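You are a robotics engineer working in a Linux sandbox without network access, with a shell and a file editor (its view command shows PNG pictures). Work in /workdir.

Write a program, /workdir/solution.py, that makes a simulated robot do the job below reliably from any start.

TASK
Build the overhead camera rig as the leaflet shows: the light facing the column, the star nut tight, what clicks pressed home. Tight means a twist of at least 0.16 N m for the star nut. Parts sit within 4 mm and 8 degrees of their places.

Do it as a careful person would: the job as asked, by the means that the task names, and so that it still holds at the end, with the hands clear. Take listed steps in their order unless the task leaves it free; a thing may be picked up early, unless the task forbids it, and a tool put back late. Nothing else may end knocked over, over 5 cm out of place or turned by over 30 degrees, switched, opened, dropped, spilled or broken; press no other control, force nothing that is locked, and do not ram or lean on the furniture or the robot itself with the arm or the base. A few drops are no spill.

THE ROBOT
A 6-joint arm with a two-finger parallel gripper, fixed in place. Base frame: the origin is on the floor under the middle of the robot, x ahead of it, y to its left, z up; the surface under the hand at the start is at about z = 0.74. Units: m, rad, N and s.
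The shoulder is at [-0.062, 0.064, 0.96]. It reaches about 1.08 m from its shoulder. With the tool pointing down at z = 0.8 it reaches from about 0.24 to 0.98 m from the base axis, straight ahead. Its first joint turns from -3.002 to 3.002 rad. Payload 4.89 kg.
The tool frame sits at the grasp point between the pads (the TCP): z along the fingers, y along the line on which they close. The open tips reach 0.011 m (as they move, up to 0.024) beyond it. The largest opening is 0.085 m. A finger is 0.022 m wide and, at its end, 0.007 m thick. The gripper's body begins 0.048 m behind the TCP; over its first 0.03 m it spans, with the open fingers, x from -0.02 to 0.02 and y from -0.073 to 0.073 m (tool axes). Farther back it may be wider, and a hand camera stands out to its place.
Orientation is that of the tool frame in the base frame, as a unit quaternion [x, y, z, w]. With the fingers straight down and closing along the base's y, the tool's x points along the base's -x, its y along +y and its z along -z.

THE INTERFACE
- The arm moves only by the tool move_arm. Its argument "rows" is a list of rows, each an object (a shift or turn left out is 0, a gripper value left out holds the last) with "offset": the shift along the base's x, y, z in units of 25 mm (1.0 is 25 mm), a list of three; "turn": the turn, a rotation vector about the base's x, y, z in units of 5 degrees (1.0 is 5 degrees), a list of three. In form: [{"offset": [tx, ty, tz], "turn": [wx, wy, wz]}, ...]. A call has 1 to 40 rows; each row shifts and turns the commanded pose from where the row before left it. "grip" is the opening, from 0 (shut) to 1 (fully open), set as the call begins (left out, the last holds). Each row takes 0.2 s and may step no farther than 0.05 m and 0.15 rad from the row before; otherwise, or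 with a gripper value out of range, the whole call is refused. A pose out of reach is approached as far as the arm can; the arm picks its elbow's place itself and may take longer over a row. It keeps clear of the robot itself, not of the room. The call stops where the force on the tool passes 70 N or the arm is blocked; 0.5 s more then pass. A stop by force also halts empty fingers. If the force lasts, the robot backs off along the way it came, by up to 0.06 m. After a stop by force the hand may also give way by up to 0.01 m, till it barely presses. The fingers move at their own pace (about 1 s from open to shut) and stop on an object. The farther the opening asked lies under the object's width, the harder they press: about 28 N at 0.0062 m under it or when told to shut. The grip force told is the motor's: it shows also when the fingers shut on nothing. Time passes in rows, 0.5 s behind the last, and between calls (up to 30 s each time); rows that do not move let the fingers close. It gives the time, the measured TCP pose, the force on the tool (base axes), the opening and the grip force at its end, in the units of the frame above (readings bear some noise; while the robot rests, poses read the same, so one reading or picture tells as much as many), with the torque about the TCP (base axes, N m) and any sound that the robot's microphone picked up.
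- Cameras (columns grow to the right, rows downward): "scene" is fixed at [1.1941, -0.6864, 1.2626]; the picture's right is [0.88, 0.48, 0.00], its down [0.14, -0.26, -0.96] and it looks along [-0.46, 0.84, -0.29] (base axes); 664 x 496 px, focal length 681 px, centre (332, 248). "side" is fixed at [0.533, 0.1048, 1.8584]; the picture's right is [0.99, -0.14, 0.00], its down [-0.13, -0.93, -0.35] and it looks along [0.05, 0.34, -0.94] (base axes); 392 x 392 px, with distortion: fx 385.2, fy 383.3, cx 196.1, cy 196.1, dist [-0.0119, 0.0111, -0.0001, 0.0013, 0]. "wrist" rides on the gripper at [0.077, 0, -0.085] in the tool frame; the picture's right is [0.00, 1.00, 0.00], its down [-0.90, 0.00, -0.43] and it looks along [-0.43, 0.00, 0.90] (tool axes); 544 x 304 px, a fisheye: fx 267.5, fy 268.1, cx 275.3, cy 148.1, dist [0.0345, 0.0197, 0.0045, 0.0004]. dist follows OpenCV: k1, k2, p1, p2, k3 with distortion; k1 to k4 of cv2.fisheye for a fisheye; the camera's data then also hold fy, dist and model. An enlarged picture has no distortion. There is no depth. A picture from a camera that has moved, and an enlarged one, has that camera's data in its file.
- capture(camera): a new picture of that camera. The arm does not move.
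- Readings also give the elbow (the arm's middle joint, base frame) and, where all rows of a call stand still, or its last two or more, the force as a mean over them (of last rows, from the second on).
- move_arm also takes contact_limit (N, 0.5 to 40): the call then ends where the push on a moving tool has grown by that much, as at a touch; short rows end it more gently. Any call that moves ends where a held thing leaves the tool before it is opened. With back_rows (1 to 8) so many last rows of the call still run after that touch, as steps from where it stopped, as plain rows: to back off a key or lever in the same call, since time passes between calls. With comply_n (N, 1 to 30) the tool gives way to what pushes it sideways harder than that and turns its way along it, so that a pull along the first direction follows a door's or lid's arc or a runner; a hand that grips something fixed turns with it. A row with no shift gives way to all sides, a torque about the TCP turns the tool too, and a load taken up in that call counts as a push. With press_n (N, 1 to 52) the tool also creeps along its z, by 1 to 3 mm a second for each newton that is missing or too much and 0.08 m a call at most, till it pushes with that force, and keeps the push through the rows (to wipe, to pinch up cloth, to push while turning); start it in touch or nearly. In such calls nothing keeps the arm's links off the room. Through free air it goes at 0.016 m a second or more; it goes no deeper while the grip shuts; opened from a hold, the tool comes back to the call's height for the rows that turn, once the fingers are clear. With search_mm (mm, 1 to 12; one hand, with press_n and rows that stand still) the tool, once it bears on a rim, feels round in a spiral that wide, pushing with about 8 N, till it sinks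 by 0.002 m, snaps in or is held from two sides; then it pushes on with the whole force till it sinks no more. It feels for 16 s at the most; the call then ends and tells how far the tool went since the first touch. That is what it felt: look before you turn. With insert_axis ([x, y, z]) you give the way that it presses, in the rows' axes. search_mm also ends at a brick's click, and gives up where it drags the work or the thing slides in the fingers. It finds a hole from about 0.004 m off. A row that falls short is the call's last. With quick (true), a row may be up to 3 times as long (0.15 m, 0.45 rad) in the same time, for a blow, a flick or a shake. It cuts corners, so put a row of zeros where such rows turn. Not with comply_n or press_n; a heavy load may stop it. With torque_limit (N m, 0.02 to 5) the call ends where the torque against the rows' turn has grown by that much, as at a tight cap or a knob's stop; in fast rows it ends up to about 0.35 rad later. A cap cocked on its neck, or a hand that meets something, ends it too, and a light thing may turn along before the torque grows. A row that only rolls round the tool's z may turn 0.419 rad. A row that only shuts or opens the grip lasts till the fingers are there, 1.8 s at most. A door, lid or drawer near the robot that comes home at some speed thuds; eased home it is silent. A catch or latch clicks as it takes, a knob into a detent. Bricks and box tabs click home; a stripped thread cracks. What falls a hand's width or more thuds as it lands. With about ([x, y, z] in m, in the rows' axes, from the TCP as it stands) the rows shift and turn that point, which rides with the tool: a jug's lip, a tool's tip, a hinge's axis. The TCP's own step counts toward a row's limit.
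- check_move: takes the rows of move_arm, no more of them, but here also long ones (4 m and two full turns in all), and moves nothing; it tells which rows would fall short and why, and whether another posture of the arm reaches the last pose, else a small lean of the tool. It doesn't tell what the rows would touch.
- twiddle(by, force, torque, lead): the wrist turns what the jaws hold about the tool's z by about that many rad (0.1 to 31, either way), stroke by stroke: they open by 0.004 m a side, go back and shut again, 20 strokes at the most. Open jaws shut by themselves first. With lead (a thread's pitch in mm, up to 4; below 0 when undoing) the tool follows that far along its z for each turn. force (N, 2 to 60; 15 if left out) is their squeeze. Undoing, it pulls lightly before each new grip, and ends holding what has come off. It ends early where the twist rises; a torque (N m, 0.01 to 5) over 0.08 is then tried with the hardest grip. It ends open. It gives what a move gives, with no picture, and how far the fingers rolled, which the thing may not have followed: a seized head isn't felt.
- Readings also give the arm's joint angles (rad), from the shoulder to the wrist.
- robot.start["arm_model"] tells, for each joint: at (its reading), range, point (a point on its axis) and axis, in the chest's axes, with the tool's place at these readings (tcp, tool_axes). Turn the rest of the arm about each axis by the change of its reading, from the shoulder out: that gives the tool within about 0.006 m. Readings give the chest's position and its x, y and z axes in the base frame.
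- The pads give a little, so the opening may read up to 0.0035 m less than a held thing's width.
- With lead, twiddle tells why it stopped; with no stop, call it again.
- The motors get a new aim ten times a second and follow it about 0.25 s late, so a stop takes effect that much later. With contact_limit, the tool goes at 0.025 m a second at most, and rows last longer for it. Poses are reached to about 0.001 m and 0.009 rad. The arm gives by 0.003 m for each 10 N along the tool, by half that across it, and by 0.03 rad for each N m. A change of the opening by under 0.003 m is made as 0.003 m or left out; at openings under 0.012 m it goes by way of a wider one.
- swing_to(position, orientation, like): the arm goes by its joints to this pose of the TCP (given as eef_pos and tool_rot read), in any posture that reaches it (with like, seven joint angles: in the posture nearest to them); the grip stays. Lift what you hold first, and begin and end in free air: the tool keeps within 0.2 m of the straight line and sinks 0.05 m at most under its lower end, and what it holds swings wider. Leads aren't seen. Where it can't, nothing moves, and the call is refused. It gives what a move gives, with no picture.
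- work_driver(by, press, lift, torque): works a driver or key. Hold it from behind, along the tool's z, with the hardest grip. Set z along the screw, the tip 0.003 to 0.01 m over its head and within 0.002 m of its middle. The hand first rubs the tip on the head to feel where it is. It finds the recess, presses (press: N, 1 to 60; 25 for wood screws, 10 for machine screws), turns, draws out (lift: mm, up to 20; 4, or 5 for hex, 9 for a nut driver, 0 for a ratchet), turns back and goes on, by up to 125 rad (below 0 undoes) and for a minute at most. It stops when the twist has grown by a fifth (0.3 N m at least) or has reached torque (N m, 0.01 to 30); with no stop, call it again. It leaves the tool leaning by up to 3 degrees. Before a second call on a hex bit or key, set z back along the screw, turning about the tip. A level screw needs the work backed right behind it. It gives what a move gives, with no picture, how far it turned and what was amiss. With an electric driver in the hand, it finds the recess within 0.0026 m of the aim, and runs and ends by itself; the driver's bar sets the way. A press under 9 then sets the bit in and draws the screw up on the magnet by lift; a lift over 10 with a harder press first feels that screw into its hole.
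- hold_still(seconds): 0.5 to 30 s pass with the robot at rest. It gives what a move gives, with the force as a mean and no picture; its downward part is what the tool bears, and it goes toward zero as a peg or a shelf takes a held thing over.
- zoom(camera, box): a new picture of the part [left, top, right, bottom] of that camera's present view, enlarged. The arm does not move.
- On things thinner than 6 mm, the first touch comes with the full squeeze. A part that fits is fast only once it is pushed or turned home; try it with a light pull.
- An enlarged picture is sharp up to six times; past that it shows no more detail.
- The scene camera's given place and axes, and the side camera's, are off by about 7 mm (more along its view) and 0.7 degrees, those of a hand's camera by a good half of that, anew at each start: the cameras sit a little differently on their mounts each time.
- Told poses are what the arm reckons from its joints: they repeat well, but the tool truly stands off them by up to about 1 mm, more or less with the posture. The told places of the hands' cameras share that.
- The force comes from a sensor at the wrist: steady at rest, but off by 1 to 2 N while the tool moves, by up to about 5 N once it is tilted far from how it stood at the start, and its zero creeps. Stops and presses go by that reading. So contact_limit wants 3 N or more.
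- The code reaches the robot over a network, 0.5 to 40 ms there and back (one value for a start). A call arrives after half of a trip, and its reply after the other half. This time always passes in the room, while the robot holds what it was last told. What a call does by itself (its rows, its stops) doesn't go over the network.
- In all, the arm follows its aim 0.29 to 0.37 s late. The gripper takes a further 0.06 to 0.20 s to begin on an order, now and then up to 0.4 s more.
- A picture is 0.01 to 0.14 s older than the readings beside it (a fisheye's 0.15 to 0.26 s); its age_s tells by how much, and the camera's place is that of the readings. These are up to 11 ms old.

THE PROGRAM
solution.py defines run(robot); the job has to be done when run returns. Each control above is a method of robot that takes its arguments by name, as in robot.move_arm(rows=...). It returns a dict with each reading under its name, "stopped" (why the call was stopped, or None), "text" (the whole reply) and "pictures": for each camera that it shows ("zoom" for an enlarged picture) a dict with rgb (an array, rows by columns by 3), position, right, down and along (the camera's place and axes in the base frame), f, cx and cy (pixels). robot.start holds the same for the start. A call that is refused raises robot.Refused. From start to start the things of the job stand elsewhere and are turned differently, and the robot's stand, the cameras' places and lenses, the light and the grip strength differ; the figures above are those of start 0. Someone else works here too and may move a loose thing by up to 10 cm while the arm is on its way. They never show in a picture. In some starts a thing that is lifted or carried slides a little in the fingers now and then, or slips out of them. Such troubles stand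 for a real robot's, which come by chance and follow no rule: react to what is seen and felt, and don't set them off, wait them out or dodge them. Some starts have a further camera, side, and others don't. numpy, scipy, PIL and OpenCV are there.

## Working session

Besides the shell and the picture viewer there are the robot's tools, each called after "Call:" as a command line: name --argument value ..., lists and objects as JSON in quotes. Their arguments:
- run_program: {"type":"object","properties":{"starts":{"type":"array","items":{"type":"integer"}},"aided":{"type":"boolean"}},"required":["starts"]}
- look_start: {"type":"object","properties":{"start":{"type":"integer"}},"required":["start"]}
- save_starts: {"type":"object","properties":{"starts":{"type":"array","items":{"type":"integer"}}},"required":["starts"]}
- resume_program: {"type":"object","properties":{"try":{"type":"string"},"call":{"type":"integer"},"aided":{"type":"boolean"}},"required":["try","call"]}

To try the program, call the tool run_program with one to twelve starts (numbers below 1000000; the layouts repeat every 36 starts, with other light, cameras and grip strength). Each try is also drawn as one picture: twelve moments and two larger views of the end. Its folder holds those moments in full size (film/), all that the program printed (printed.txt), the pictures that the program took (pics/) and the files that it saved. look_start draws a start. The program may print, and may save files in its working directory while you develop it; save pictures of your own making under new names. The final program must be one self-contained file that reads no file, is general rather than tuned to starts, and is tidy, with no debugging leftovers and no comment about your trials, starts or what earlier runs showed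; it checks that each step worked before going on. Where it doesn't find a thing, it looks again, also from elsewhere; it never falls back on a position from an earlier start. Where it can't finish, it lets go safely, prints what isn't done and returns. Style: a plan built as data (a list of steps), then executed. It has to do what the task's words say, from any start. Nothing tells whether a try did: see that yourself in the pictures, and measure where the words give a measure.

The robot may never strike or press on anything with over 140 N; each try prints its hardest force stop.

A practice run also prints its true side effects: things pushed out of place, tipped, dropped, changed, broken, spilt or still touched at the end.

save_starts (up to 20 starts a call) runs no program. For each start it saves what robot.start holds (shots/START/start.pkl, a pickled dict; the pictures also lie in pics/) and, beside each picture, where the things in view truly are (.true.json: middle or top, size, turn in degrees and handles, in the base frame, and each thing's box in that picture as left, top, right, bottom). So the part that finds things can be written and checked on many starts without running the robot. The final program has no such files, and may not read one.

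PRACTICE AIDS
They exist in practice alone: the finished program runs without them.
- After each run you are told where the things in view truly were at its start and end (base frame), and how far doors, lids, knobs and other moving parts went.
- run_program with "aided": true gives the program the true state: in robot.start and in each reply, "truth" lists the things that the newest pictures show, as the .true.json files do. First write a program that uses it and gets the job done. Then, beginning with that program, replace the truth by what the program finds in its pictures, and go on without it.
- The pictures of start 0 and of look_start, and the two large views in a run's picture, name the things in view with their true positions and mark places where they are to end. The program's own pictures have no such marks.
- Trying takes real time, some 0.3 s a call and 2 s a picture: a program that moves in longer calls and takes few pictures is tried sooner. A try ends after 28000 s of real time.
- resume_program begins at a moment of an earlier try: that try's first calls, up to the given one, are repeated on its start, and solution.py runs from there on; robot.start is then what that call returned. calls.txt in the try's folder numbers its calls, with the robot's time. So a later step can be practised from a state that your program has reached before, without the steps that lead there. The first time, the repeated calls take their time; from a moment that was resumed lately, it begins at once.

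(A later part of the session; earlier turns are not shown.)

View /tmp/m.png

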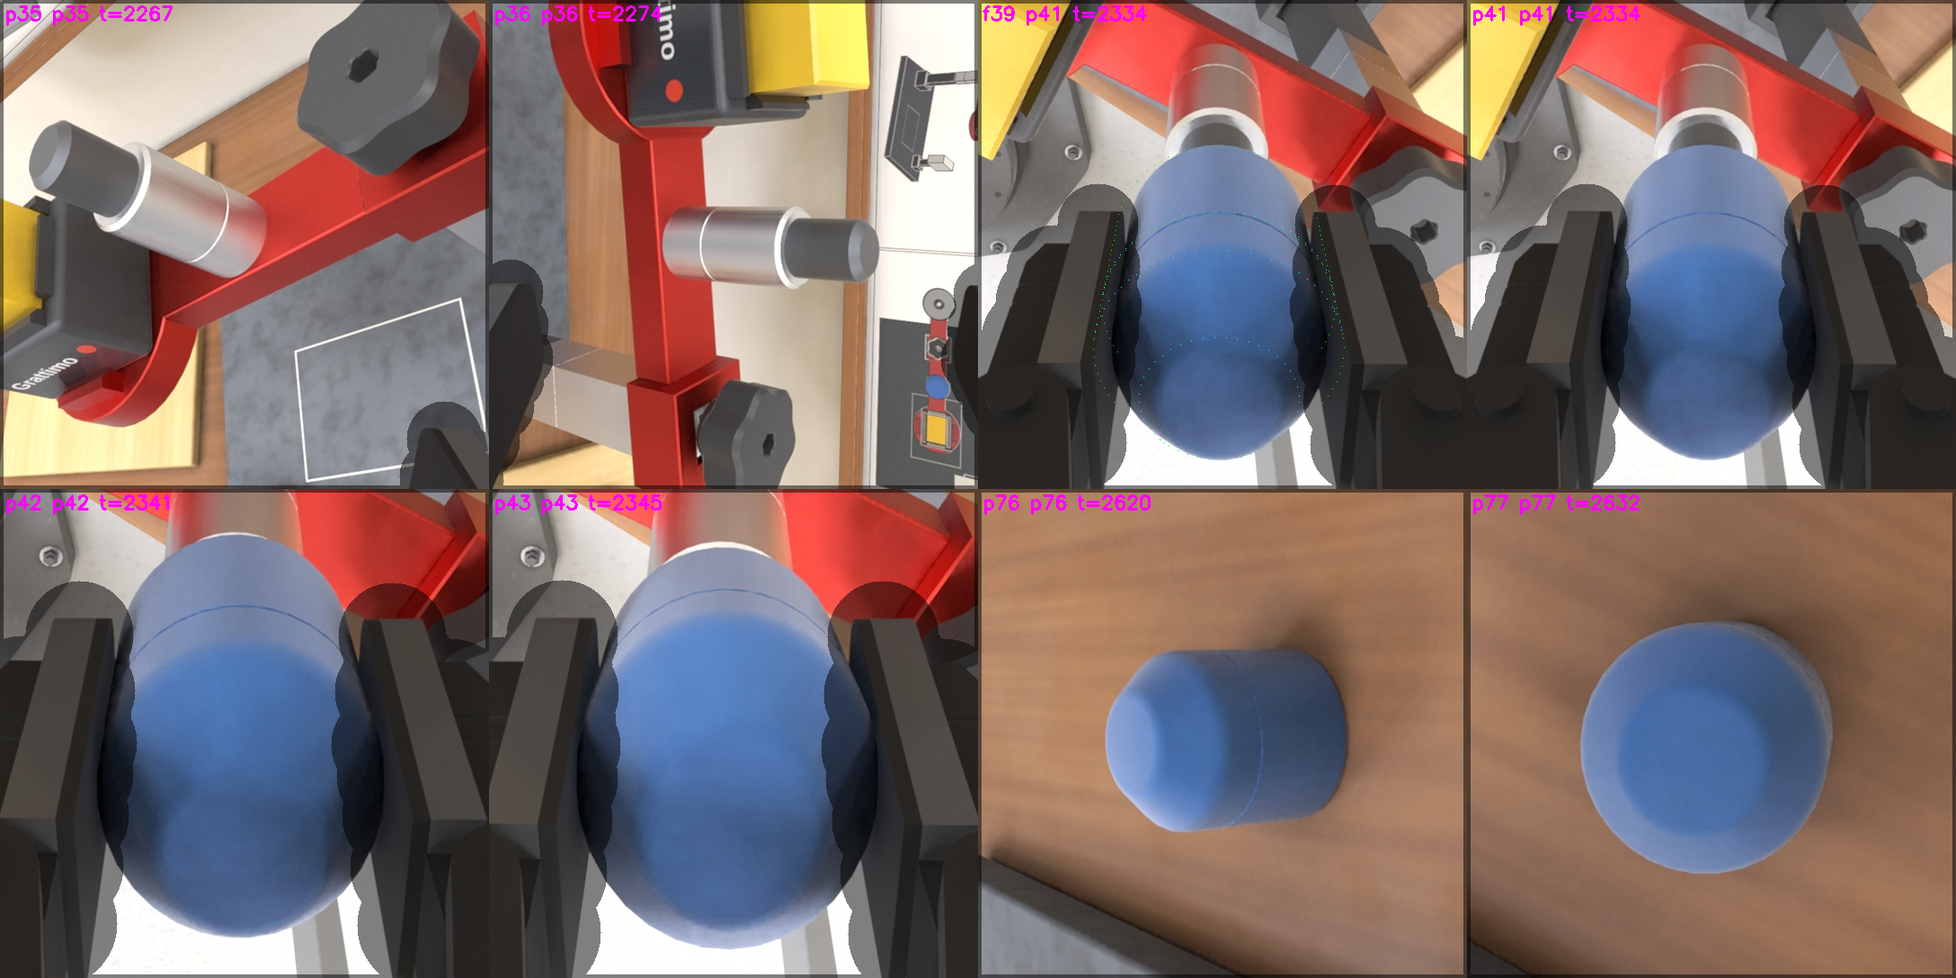

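```bash
cd /workdir; ls; wc -l dev/*.py; cat dev/j_job.py
```

```text
dev
mont.py
pics
runs
shots
solution.py
start0
t2.py
tl.py
    84 dev/a_geo.py
    98 dev/b_arm.py
   169 dev/c_shape.py
   192 dev/d_parts.py
   356 dev/e_vision.py
     5 dev/ed.py
   299 dev/f_motion.py
    17 dev/fd2.py
    22 dev/fd3.py
   123 dev/fitdims.py
   202 dev/g_bench.py
   186 dev/h_plan.py
    12 dev/head.py
    18 dev/hs.py
   240 dev/i_eyes.py
   525 dev/j_job.py
    17 dev/k0.py
    29 dev/lib.py
   122 dev/log.py
     9 dev/off.py
    38 dev/ortho.py
    19 dev/q.py
    13 dev/rl.py
     5 dev/rs.py
    38 dev/run_survey.py
    17 dev/sh.py
     6 dev/t1.py
    11 dev/t2.py
    17 dev/t3.py
    23 dev/t4.py
    41 dev/t5.py
    16 dev/top.py
    23 dev/v1.py
    18 dev/v2.py
    17 dev/x1.py
    18 dev/x2.py
    44 dev/xbase.py
    17 dev/xh.py
  3106 total


# ---------------------------------------------------------------- doing the work

PAD_FRICTION, LIGHT_PULL, SQUASH = 0.75, 3.0, 5 * MM


class Builder:
    """Carries out the plan."""

    def __init__(self, robot):
        self.hand = hand = Hand(robot)
        pictures = robot.start['pictures']
        self.bench = Bench(find_table([pictures['scene'], pictures['wrist']], hand.arm.base).pose, hand.arm.base)
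        self.scout, self.planned_for, self.fast = Scout(hand, self.bench), None, set()
        self.setbacks = self.detours = self.surveyed = self.reviews = 0
        self.chances = dict.fromkeys(LOOSE, 3)  # how often each part may yet be handled ahead of its step

    def go(self, tool):
        """Travels to a tool pose."""
        goal = self.hand.arm.joints(tool)
        if self.hand.arm.slack(goal) < -0.03 or not self.hand.travel(goal, self.bench.obstacles(), self.bench.table):
            raise Setback('there is no free way')

    def opening_for(self, part, tool, width, back):
        """The widest useful opening with which the fingers pass freely to or from a hold."""
        way = shifted(np.tile(tool, (4, 1, 1)), -np.outer(np.linspace(0, back, 4), tool[:3, 2]))
        world = self.bench.obstacles(part)
        openings = np.minimum(width + 2 * (SIDE_GAP + np.arange(5) * MM), FULL_OPENING)
        gaps = [min(finger_gap(way, opening, world).min(), (opening - width) / 2 - 3 * MM) for opening in openings]
        return openings[np.argmax(gaps + 0.05 * openings)]

    def take(self, part, transfer, views):
        """Shuts the fingers on a part, after a last look at it."""
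        hand, bench = self.hand, self.bench
        tool = bench.poses[part] @ transfer.hold
        opening = self.opening_for(part, tool, transfer.width, transfer.back)
        hand.grip(opening)
        self.go(shifted(tool, -transfer.back * tool[:3, 2]))
        hand.rest()
        near = part.hull[np.linalg.norm(part.hull - transfer.hold[:3, 3], axis=1) < 0.1]
        view, hiders = hand.snap(carry(bench.poses[part], near)), bench.hiders(part)
        fit = refine(part, bench.poses[part], views + [view], hiders, FINE, leeway(3, 0.3 if part is STAND else 5))
        last = refine(part, fit.pose, [view], hiders, FINE[-1:])
        if last.quality < 0.3 - 0.02 * self.setbacks and last.shown > 25:
            raise Setback(f'the {part.name} has moved')
        bench.poses[part], tool = fit.pose, fit.pose @ transfer.hold
        hand.slide(shifted(tool, -(transfer.back - 0.008) * tool[:3, 2]), 0.05)
        hand.slide(tool, 0.02, contact_limit=6)
        if hand.stopped or not self.clasp(part, transfer.width):
            hand.grip(opening)
            hand.withdraw(transfer.back)
            raise Setback(f'the fingers did not get hold of the {part.name}')
        hand.load = Load(part, inv(hand.tool) @ bench.poses.pop(part), transfer.width if part.squashed else hand.width)

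    def clasp(self, part, width):
        """Shuts the fingers on a part of this width, lightly on a soft one; True if they hold it."""
        hand = self.hand
        if not part.squashed:
            hand.grip(0)
            return hand.squeeze > 5 and abs(hand.width - width) < 4.5 * MM
        for _ in range(3):
            if hand.cradle(width - SQUASH) and hand.squeeze > 1.5:
                return True
            hand.grip(width + 2 * SIDE_GAP)
        return False

    def lift(self, height):
        self.hand.feel_to(shifted(self.hand.tool, height * Z), limit=15)
        self.scout.check_load()

    def release(self):
        """Lets go of the load where it is and draws back."""
        hand, (part, grip, width) = self.hand, self.hand.load
        back = run_up(part, inv(grip), width)
        self.bench.poses[part], hand.load = hand.tool @ grip, None
        hand.grip(self.opening_for(part, hand.tool, width, back))
        hand.withdraw(back)

    def placement(self, T, rise):
        """Of the equal ways to bring the load down to pose T, the best one's cost and turn."""
        part, grip, width = self.hand.load
        tools, back = T @ part.symmetries @ inv(grip), run_up(part, inv(grip), width)
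        costs = access(self.hand, tools, width, back, rise[2], self.bench.obstacles(), least=-1.5 * MM)
        return costs.min(), part.symmetries[costs.argmin()]

    def hover(self, T, rise, points=()):
        """Brings the load over a pose and measures it there; returns its turn and a view that shows the points, too."""
        hand = self.hand
        for _ in range(3):
            cost, symmetry = self.placement(T, rise)
            if cost == np.inf:
                break
            self.go(shifted(T, rise) @ symmetry @ inv(hand.load.grip))
            before, view = hand.load.grip, self.scout.check_load(points)
            distance, angle = hand.load.part.differ(before, hand.load.grip)
            if distance < 4 * MM and angle < 0.08:
                return symmetry, view
        raise Setback(f'the {hand.load.part.name} cannot be put there as it is held')

    def set_down(self, T):
        """Stands the load at a pose on the table and lets go of it."""
        hand = self.hand
        symmetry, _ = self.hover(T, LIFT * Z)
        hand.settle_at(shifted(T, 8 * MM * Z) @ symmetry @ inv(hand.load.grip))
        hand.slide(shifted(hand.tool, -14 * MM * Z), 0.005, contact_limit=3)
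        hand.require_load()
        self.release()

    def height(self, step):
        """How far the load is above its seat."""
        return (inv(self.bench.seat(step)) @ self.hand.tool @ self.hand.load.grip)[2, 3]

    def way_in(self, step):
        """The direction in which the step's part is pressed."""
        return self.bench.poses[STAND][:3, :3] @ spin(Y, step.lean) @ -Z

    def line_up(self, step):
        """Brings the load just over its seat, checking both on the way."""
        hand, bench, depth = self.hand, self.bench, step.depth * MM
        seat = bench.seat(step)
        mouth = carry(seat, grid([-0.02, 0.02], [-0.02, 0.02], [depth - 0.02, depth]))
        symmetry, view = self.hover(seat, (depth + HOVER) * seat[:3, 2], mouth)
        hiders = bench.hiders(step.onto) + step.part.solids.at(hand.tool @ hand.load.grip)
        fit = refine(step.onto, bench.poses[step.onto], [view], hiders, FINE, leeway(0.7, 0.2))
        if fit.quality > 0.4:
            bench.move(step.onto, fit.pose)
        elif fit.quality < 0.12 and fit.shown > 60:
            raise Setback(f'the {step.onto.name} has moved')
        hand.settle_at(bench.seat(step) @ pose(None, (depth + 3 * MM) * Z) @ symmetry @ inv(hand.load.grip))

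    def lower(self, step):
        """Feels the load down into its seat, searching for the opening if it meets the rim."""
        hand, down = self.hand, -self.bench.seat(step)[:3, 2]
        entered = (step.depth - 8 if step.part.squashed else np.clip(step.depth / 2, 4, 6)) * MM
        entered = THREAD + 3 * MM if step.twist else entered
        for attempt in range(4):
            for height, speed in ((step.depth * MM - 7 * MM, 0.005), (-1.5 * MM, 0.01)):
                if self.height(step) > max(height, -1.5 * MM) + MM:
                    hand.slide(shifted(hand.tool, (self.height(step) - height) * down), speed, contact_limit=4 + attempt)
                    if hand.stopped:
                        break
            hand.require_load()
            if step.part.squashed:
                self.scout.check_load()
            if self.height(step) < entered:
                return
            if attempt in (1, 2) and not step.part.squashed:
                hand.bear(down, 9, search_mm=4)
                hand.bear(down, 1)
        hand.slide(shifted(hand.tool, (self.height(step) - step.depth * MM - HOVER) * down), 0.03)
        raise Setback(f'the {step.part.name} did not find its way in')

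    def press(self, step):
        """Pushes the load home as hard as the hold allows; True if something clicked."""
        hand, before = self.hand, self.hand.clicks
        if step.clicks or step.twist:
            hand.push(self.way_in(step), min(step.force, PAD_FRICTION * hand.squeeze), lambda: hand.clicks > before)
        elif self.height(step) > 1.5 * MM:
            hand.push(self.way_in(step), step.force, lambda: self.height(step) < 0)
        hand.require_load()
        hand.load = hand.load._replace(grip=inv(hand.tool) @ shifted(hand.tool @ hand.load.grip, max(-self.height(step), 0) * Z))
        return hand.clicks > before

    def touch(self, tool):
        """Feels the shut finger tips down onto something at a tool pose."""
        self.hand.grip(0)
        self.go(shifted(tool, LIFT * Z))
        self.hand.slide(shifted(tool, -4 * MM * Z), 0.01, contact_limit=4)

    def tamp(self, step):
        """Presses a part that stands in its seat with the shut finger tips."""
        hand, bench, before = self.hand, self.bench, self.hand.clicks
        top = carry(bench.poses[step.part], step.part.corners[:, 2].max() * Z[None])
        tools = fingertips_on(top, [0, 15, 30])
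        costs = access(hand, tools, 0, 0, LIFT, bench.obstacles(step.part)) + 3 * angle_between(tools[:, :3, 2], -Z)
        if costs.min() == np.inf:
            raise Setback(f'there is no way to press on the {step.part.name}')
        self.touch(tools[costs.argmin()])
        hand.push(self.way_in(step), step.force, lambda: hand.clicks > before)
        hand.slide(shifted(hand.tool, LIFT * Z), 0.05)

    def drag(self, part):
        """Draws a part that the fingers cannot get around to a freer place; False if there is no way to."""
        hand, bench = self.hand, self.bench
        plan = plan_drag(hand, bench, part) and self.scout.locate(part) and plan_drag(hand, bench, part)
        if not plan:
            return False
        tool, shift = plan
        self.touch(tool)
        force = 6 + 2 * STEP_FOR[part].weight
        hand.bear(-Z, force)
        start, legs = hand.tool, int(np.linalg.norm(shift) / 0.02)
        for _ in range(legs):
            hand.slide(shifted(hand.tool, shift / legs), 0.02, press_n=force, insert_axis=(-Z).tolist())
            if hand.stopped or (start - hand.tool)[2, 3] > 10 * MM:
                break
        bench.poses[part] = shifted(bench.poses[part], (hand.tool - start)[:3, 3] * (0.6, 0.6, 0))
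        hand.bear(-Z, 1, rows=8)
        hand.slide(shifted(hand.tool, LIFT * Z), 0.05)
        return True

    def secure(self):
        """Tries the column with a light pull at the nut; if a joint of it has let go, sets it upright and presses it home."""
        hand, bench, nut = self.hand, self.bench, STEP_FOR[NUT]
        weight = sum(step.weight for step in PLAN if step.part in bench.rig or bench.at_seat(step.part))
        for attempt in range(6):
            if not hand.load:
                views = self.scout.view_seat(nut)
                self.scout.sits(nut, views)
                self.take(NUT, plan_regrip(hand, bench, nut), views)
            if hand.tug(weight + LIGHT_PULL) and (hand.clicks >= 0 or attempt > 1):
                hand.pops, hand.clicks = 0, max(hand.clicks, 0)
                return
            held = hand.tool @ hand.load.grip
            hand.settle_at(pose(frame(Z, held[:3, 0]), (*bench.seat(PLAN[0])[:2, 3], held[2, 3])) @ inv(hand.load.grip))
            if not self.press(nut):
                self.release()
                self.tamp(nut)
        raise Setback('the column does not hold')

    def free_roll(self):
        """The range of the last joint within which the hand can turn where it is."""
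        hand = self.hand
        q = np.tile(hand.q, (121, 1))
        q[:, 5] = np.linspace(hand.arm.low[5] + 0.1, hand.arm.high[5] - 0.1, len(q))
        world = self.bench.obstacles(BOOM, SILVER_COLUMN)
        gaps = np.minimum(hand.arm.gap(q, world), finger_gap(hand.arm.tool(q), hand.load.width + 3 * SIDE_GAP, world))
        blocked = q[gaps < min(2 * MM, gaps[np.abs(q[:, 5] - hand.q[5]).argmin()] - MM), 5]
        return max([q[0, 5], *blocked[blocked < hand.q[5]] + 0.05]), min([q[-1, 5], *blocked[blocked > hand.q[5]] - 0.05])

    def unwind(self):
        """Takes the twist off the nut; if it has made a joint of the column let go, squares that up."""
        if self.hand.twist > 0.12:
            self.hand.roll(-0.025)
        if self.hand.pops:
            self.hand.roll(-PLAY, 0.012)

    def regrip(self, step, height):
        """Opens, turns back by whole points of the star, goes down to the nut's height and shuts again."""
        hand, point = self.hand, np.pi / 3
        self.unwind()
        if hand.pops:
            self.secure()
        back = np.floor((hand.q[5] - self.free_roll()[0]) / point) * point
        hand.grip(hand.load.width + 3 * SIDE_GAP)
        hand.roll(-back, 0.4, self.height(step) - height)
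        hand.grip(0)
        if abs(hand.width - hand.load.width) > 3 * MM:
            raise Setback('the fingers have lost the star nut')

    def screw(self, step):
        """Runs the held nut down, stroke by stroke, and tightens it."""
        hand, height = self.hand, self.height(step)
        for _ in range(60):
            if self.free_roll()[1] - hand.q[5] < 0.8:
                self.regrip(step, max(height, 0))
            start, end = hand.q[5], self.free_roll()[1]
            stroke = min(end - start, 5.2)
            if hand.twist < 0.07:
                hand.roll(stroke, 0.13, stroke / 2 / np.pi * PITCH, torque_limit=0.07)
            for creep in range(60):
                if hand.twist >= step.twist:
                    self.unwind()
                    return self.secure()
                if end - hand.q[5] < 0.03 or (creep > 8 and hand.twist < 0.07):
                    break
                hand.roll(0.025 if hand.twist > 0.15 else 0.05)
            height -= (hand.q[5] - start) / 2 / np.pi * PITCH
            if height < -THREAD:
                break
        raise Setback('the star nut does not get tight')

    def set_aside(self, part, keep_out=Solids()):
        """Moves a part to a free place; False if there is no way to."""
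        views = self.scout.locate(part)
        transfer = plan_transfer(self.hand, self.bench, part, True, keep_out, self.setbacks / 2)
        if transfer.cost == np.inf:
            return False
        self.take(part, transfer, views)
        self.lift(LIFT)
        self.set_down(transfer.stopover)
        return True

    def shift_stand(self, urge=0, wanted=()):
        """Draws the stand to where the rig is better built and these parts are better taken; False if it stays."""
        hand, bench = self.hand, self.bench
        pull = plan_shift(hand, bench, urge, wanted)
        if pull is None:
            return False
        for part in pull.blockers:
            if not self.set_aside(part, pull.swept):
                self.clear_for(part)
                raise Setback(f'the {part.name} is still in the way of the stand')
        self.take(STAND, plan_hold(hand, bench, STAND, extra=pull.costs), [])
        hand.follow(pull.way[1:] @ inv(pull.way[0]) @ hand.tool, contact_limit=35)
        self.release()
        bench.poses[STAND], moved = pull.way[0], bench.poses[STAND]
        bench.move(STAND, moved)
        self.scout.measure_stand()
        return True

    def make_room(self):
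        """Draws the stand clear of the wall, if the rig cannot well be built where it is."""
        if self.planned_for is None or STAND.differ(self.planned_for, self.bench.poses[STAND])[0] > 5 * MM:
            for _ in range(4):
                if not self.shift_stand():
                    break
            self.planned_for = self.bench.poses[STAND]

    def clear_for(self, part):
        """Sets aside a neighbour that keeps the fingers from a part, else draws the part out; False if neither can be done."""
        around = part.solids.at(self.bench.poses[part]).grown(0.06)
        return any(self.set_aside(other, around) for other in blockers_of(self.hand, self.bench, part)) or self.drag(part)

    def free_early(self, step):
        """Frees a part that is not yet due, unless that will be easier after the next steps; True if something was moved."""
        stages = [self.bench.foreseen(earlier) for earlier in self.missing()[:self.missing().index(step)]]
        costs = [pick_cost(self.hand, stage, step.part) for stage in stages]
        if min(costs) == np.inf:
            return self.clear_for(step.part)
        return costs[0] < min(costs) + 0.5 and self.set_aside(step.part)

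    def think_ahead(self):
        """Deals with the parts that would be hard to take once the rig has grown."""
        for step in self.missing()[1:]:
            while self.chances[step.part] and step.part in self.bench.poses:
                if not hemmed_in(self.hand, self.bench, step):
                    self.chances[step.part] = 0
                    break
                self.chances[step.part] -= 1
                if not self.free_early(step):
                    self.chances[step.part] += 1
                    break

    def unblock(self, step):
        """Moves what keeps the step's part from being brought to its seat: the stand, a neighbour or the part itself."""
        hand, bench, part = self.hand, self.bench, step.part
        free = self.detours > 1 and plan_transfer(hand, bench, part, aside=True).cost < np.inf
        if free or seat_costs(hand, bench, step).min() == np.inf:
            self.shift_stand(urge=3)
        elif blockers_of(hand, bench, part) or not self.shift_stand(wanted=[part]):
            if not self.clear_for(part):
                raise Setback(f'there is no way to take the {part.name}')

    def take_in_seat(self, step, views):
        """Takes hold of a part in its seat and tries with a light pull whether it has clicked home."""
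        self.take(step.part, plan_regrip(self.hand, self.bench, step), views)
        if step.clicks and self.hand.tug(step.weight + LIGHT_PULL / (3 if step.part is BATTERY else 1)):
            self.fast.add(step.part)

    def bring(self, step):
        """Takes the step's part and brings it into its seat; False if it only got as far as a stopover."""
        hand, bench, part = self.hand, self.bench, step.part
        views = self.scout.locate(part)
        across, height, tilt, turn = self.scout.misfit(step, bench.poses[part])
        if across < 3.5 * MM and -5 * MM < height < step.depth * MM - 2 * MM and max(tilt, turn) < 0.12:
            self.take_in_seat(step, views)
        else:
            rise = max(LIFT, bench.at_seat(part) * (step.depth * MM + HOVER - height))
            transfer = plan_transfer(hand, bench, part, whim=self.setbacks / 2)
            if transfer.cost == np.inf:
                self.unblock(step)
                return False
            self.take(part, transfer, views)
            self.fast.discard(part)
            self.lift(rise)
            if transfer.stopover is not None:
                self.set_down(transfer.stopover)
                return False
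            self.line_up(step)
        if part not in self.fast:
            self.lower(step)
        return True

    def loosened(self, step):
        """Whether a joint of the column has been heard letting go and not going home again."""
        return NUT in self.fast and self.hand.pops > 0 and self.hand.clicks < step.clicks

    def make_fast(self, step):
        """Goes on until the step's click has been heard and every joint that let go is home again; True if that took work."""
        hand, worked = self.hand, False
        for attempt in range(3):
            if self.loosened(step):
                self.secure()
                self.release()
                worked = True
            pressed_in_vain = step.part.squashed and attempt == 2 and self.setbacks > 2
            if hand.clicks >= step.clicks or not step.clicks or step.part in self.fast or pressed_in_vain:
                self.fast.add(step.part)
                return worked or attempt > 0
            if attempt < 2 and not self.loosened(step):
                self.tamp(step)
        if step.part.reversible:  # it may be upside down, which does not show: unless it is fast, lift it out to turn it over
            self.take_in_seat(step, self.scout.locate(step.part))
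            if step.part not in self.fast:
                hand.load = hand.load._replace(grip=step.part.upended(hand.load.grip))
                self.lift(LIFT)
        raise Setback(f'the {step.part.name} did not click')

    def seated(self, step):
        return self.scout.sits(step, self.scout.view_seat(step), step.clicks and step.part in self.fast)

    def advance(self, step):
        """Takes the step's part one move nearer to its seat; adds it to the rig once it is seen to sit."""
        hand, bench, scout, part = self.hand, self.bench, self.scout, step.part
        if not scout.measure_seat(step):
            if step.onto is not STAND:
                bench.rig = [member for member in bench.rig if member not in bench.built_on(step.onto)]
            raise Setback(f'the {step.onto.name} is not in its place')
        self.make_room()
        self.think_ahead()
        placed = bench.at_seat(part) and (part in self.fast or not (step.clicks or step.twist))
        if not (placed and self.seated(step)):
            if not self.bring(step):
                self.detours += 1
                if self.detours > 5:
                    raise Setback(f'the {part.name} gets no nearer to its place')
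                return
            if step.twist:
                self.screw(step)
                self.fast.add(part)
            elif part not in self.fast and not part.squashed and self.press(step) and not hand.pops:
                self.fast.add(part)
            self.release()
            if part.squashed and hand.clicks < 1:
                self.tamp(step)
            if not self.seated(step):
                raise Setback(f'the {part.name} does not sit')
        if self.make_fast(step) and not self.seated(step):
            raise Setback(f'the {part.name} does not sit any more')
        bench.rig.append(part)
        owed = self.loosened(step) * (step.clicks - hand.clicks)
        hand.clicks, hand.pops = -owed, owed if NUT in self.fast else hand.pops
        self.setbacks = self.detours = self.surveyed = 0

    def review(self):
        """Looks over what tops the finished rig; a part that does not sit any more is taken off the list of what is done."""
        bench, steps = self.bench, [STEP_FOR[part] for part in (WEIGHT, BATTERY, WINDSCREEN)]
        points = np.concatenate([carry(bench.poses[part], part.hull[::4]) for part in bench.built_on(BOOM)])
        views = self.scout.inspect(BOOM, carry(inv(bench.poses[BOOM]), points), 3)
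        for step in steps:
            if not self.scout.sits(step, views, proven=True):
                bench.rig.remove(step.part)

    def nearest_rest(self):
        """A pose on the table to which the load can be brought as it is held; a little higher if the fingers stand out."""
        hand, bench, (part, grip, _) = self.hand, self.bench, self.hand.load
        for rests in (part.rests, [(inv(bench.table) @ hand.tool @ grip)[:3, :3]]):
            places = list(bench.resting_places(part, rests, hand.tool[:3, 3]))
            for spare in np.arange(4) * 6 * MM:
                poses = [shifted(T, spare * Z) for T in places]
                costs = [self.placement(T, LIFT * Z)[0] + self.setbacks * hand.rng.random() for T in poses]
                if min(costs, default=np.inf) < np.inf:
                    return poses[np.argmin(costs)]
        raise Setback(f'there is no way to set the {part.name} down')

    def let_go(self):
        """Frees the hand: leaves the load in its seat if it is in there, else sets it down on the table."""
        hand, bench = self.hand, self.bench
        if not hand.load:
            return
        hand.rest()
        part, step = hand.load.part, STEP_FOR.get(hand.load.part)
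        T = hand.tool @ hand.load.grip
        if not hand.holds_load():
            hand.load = None
            if step and not bench.at_seat(part, T):
                return self.scout.look_around()
            bench.poses[part] = T
            return hand.spread(bench.obstacles())
        if not step or (bench.at_seat(part, T) and self.height(step) < step.depth * MM):
            return self.release()
        self.set_down(self.nearest_rest())

    def missing(self):
        return [step for step in PLAN if step.part not in self.bench.rig]

    def proceed(self):
        """Does the next thing that is due; False when nothing is left."""
        self.let_go()
        if STAND not in self.bench.poses:
            self.scout.explore()
        elif self.setbacks >= self.surveyed + 3:
            self.surveyed = self.setbacks
            self.scout.look_around()
        elif self.missing():
            self.advance(self.missing()[0])
        elif self.reviews < 3 and self.hand.clicks < 0:
            self.reviews += 0.5
            self.secure()
        elif self.reviews < 3:
            self.review()
            self.reviews += 1 if self.missing() else 3
        else:
            return False
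        return True

    def leave(self):
        """Frees the hand and takes it clear of the work; False while it is not."""
        self.let_go()
        if STAND in self.bench.poses:
            self.scout.stand_back()
        return False

    def persist(self, action, rounds, patience):
        """Repeats an action as long as it has more to do, and tries it again after a setback of any kind."""
        for _ in range(rounds):
            try:
                if not action():
                    return
            except Exception as setback:
                print('setback:', setback)
                self.setbacks += 1
                if self.setbacks > patience:
                    return


def run(robot):
    builder = Builder(robot)
    builder.persist(builder.proceed, rounds=120, patience=10)
    builder.persist(builder.leave, rounds=6, patience=20)
    undone = [step.part.name for step in builder.missing()] + ['pressing the column home'] * (builder.hand.clicks < 0)
    if undone:
        print('not done:', ', '.join(undone))
```

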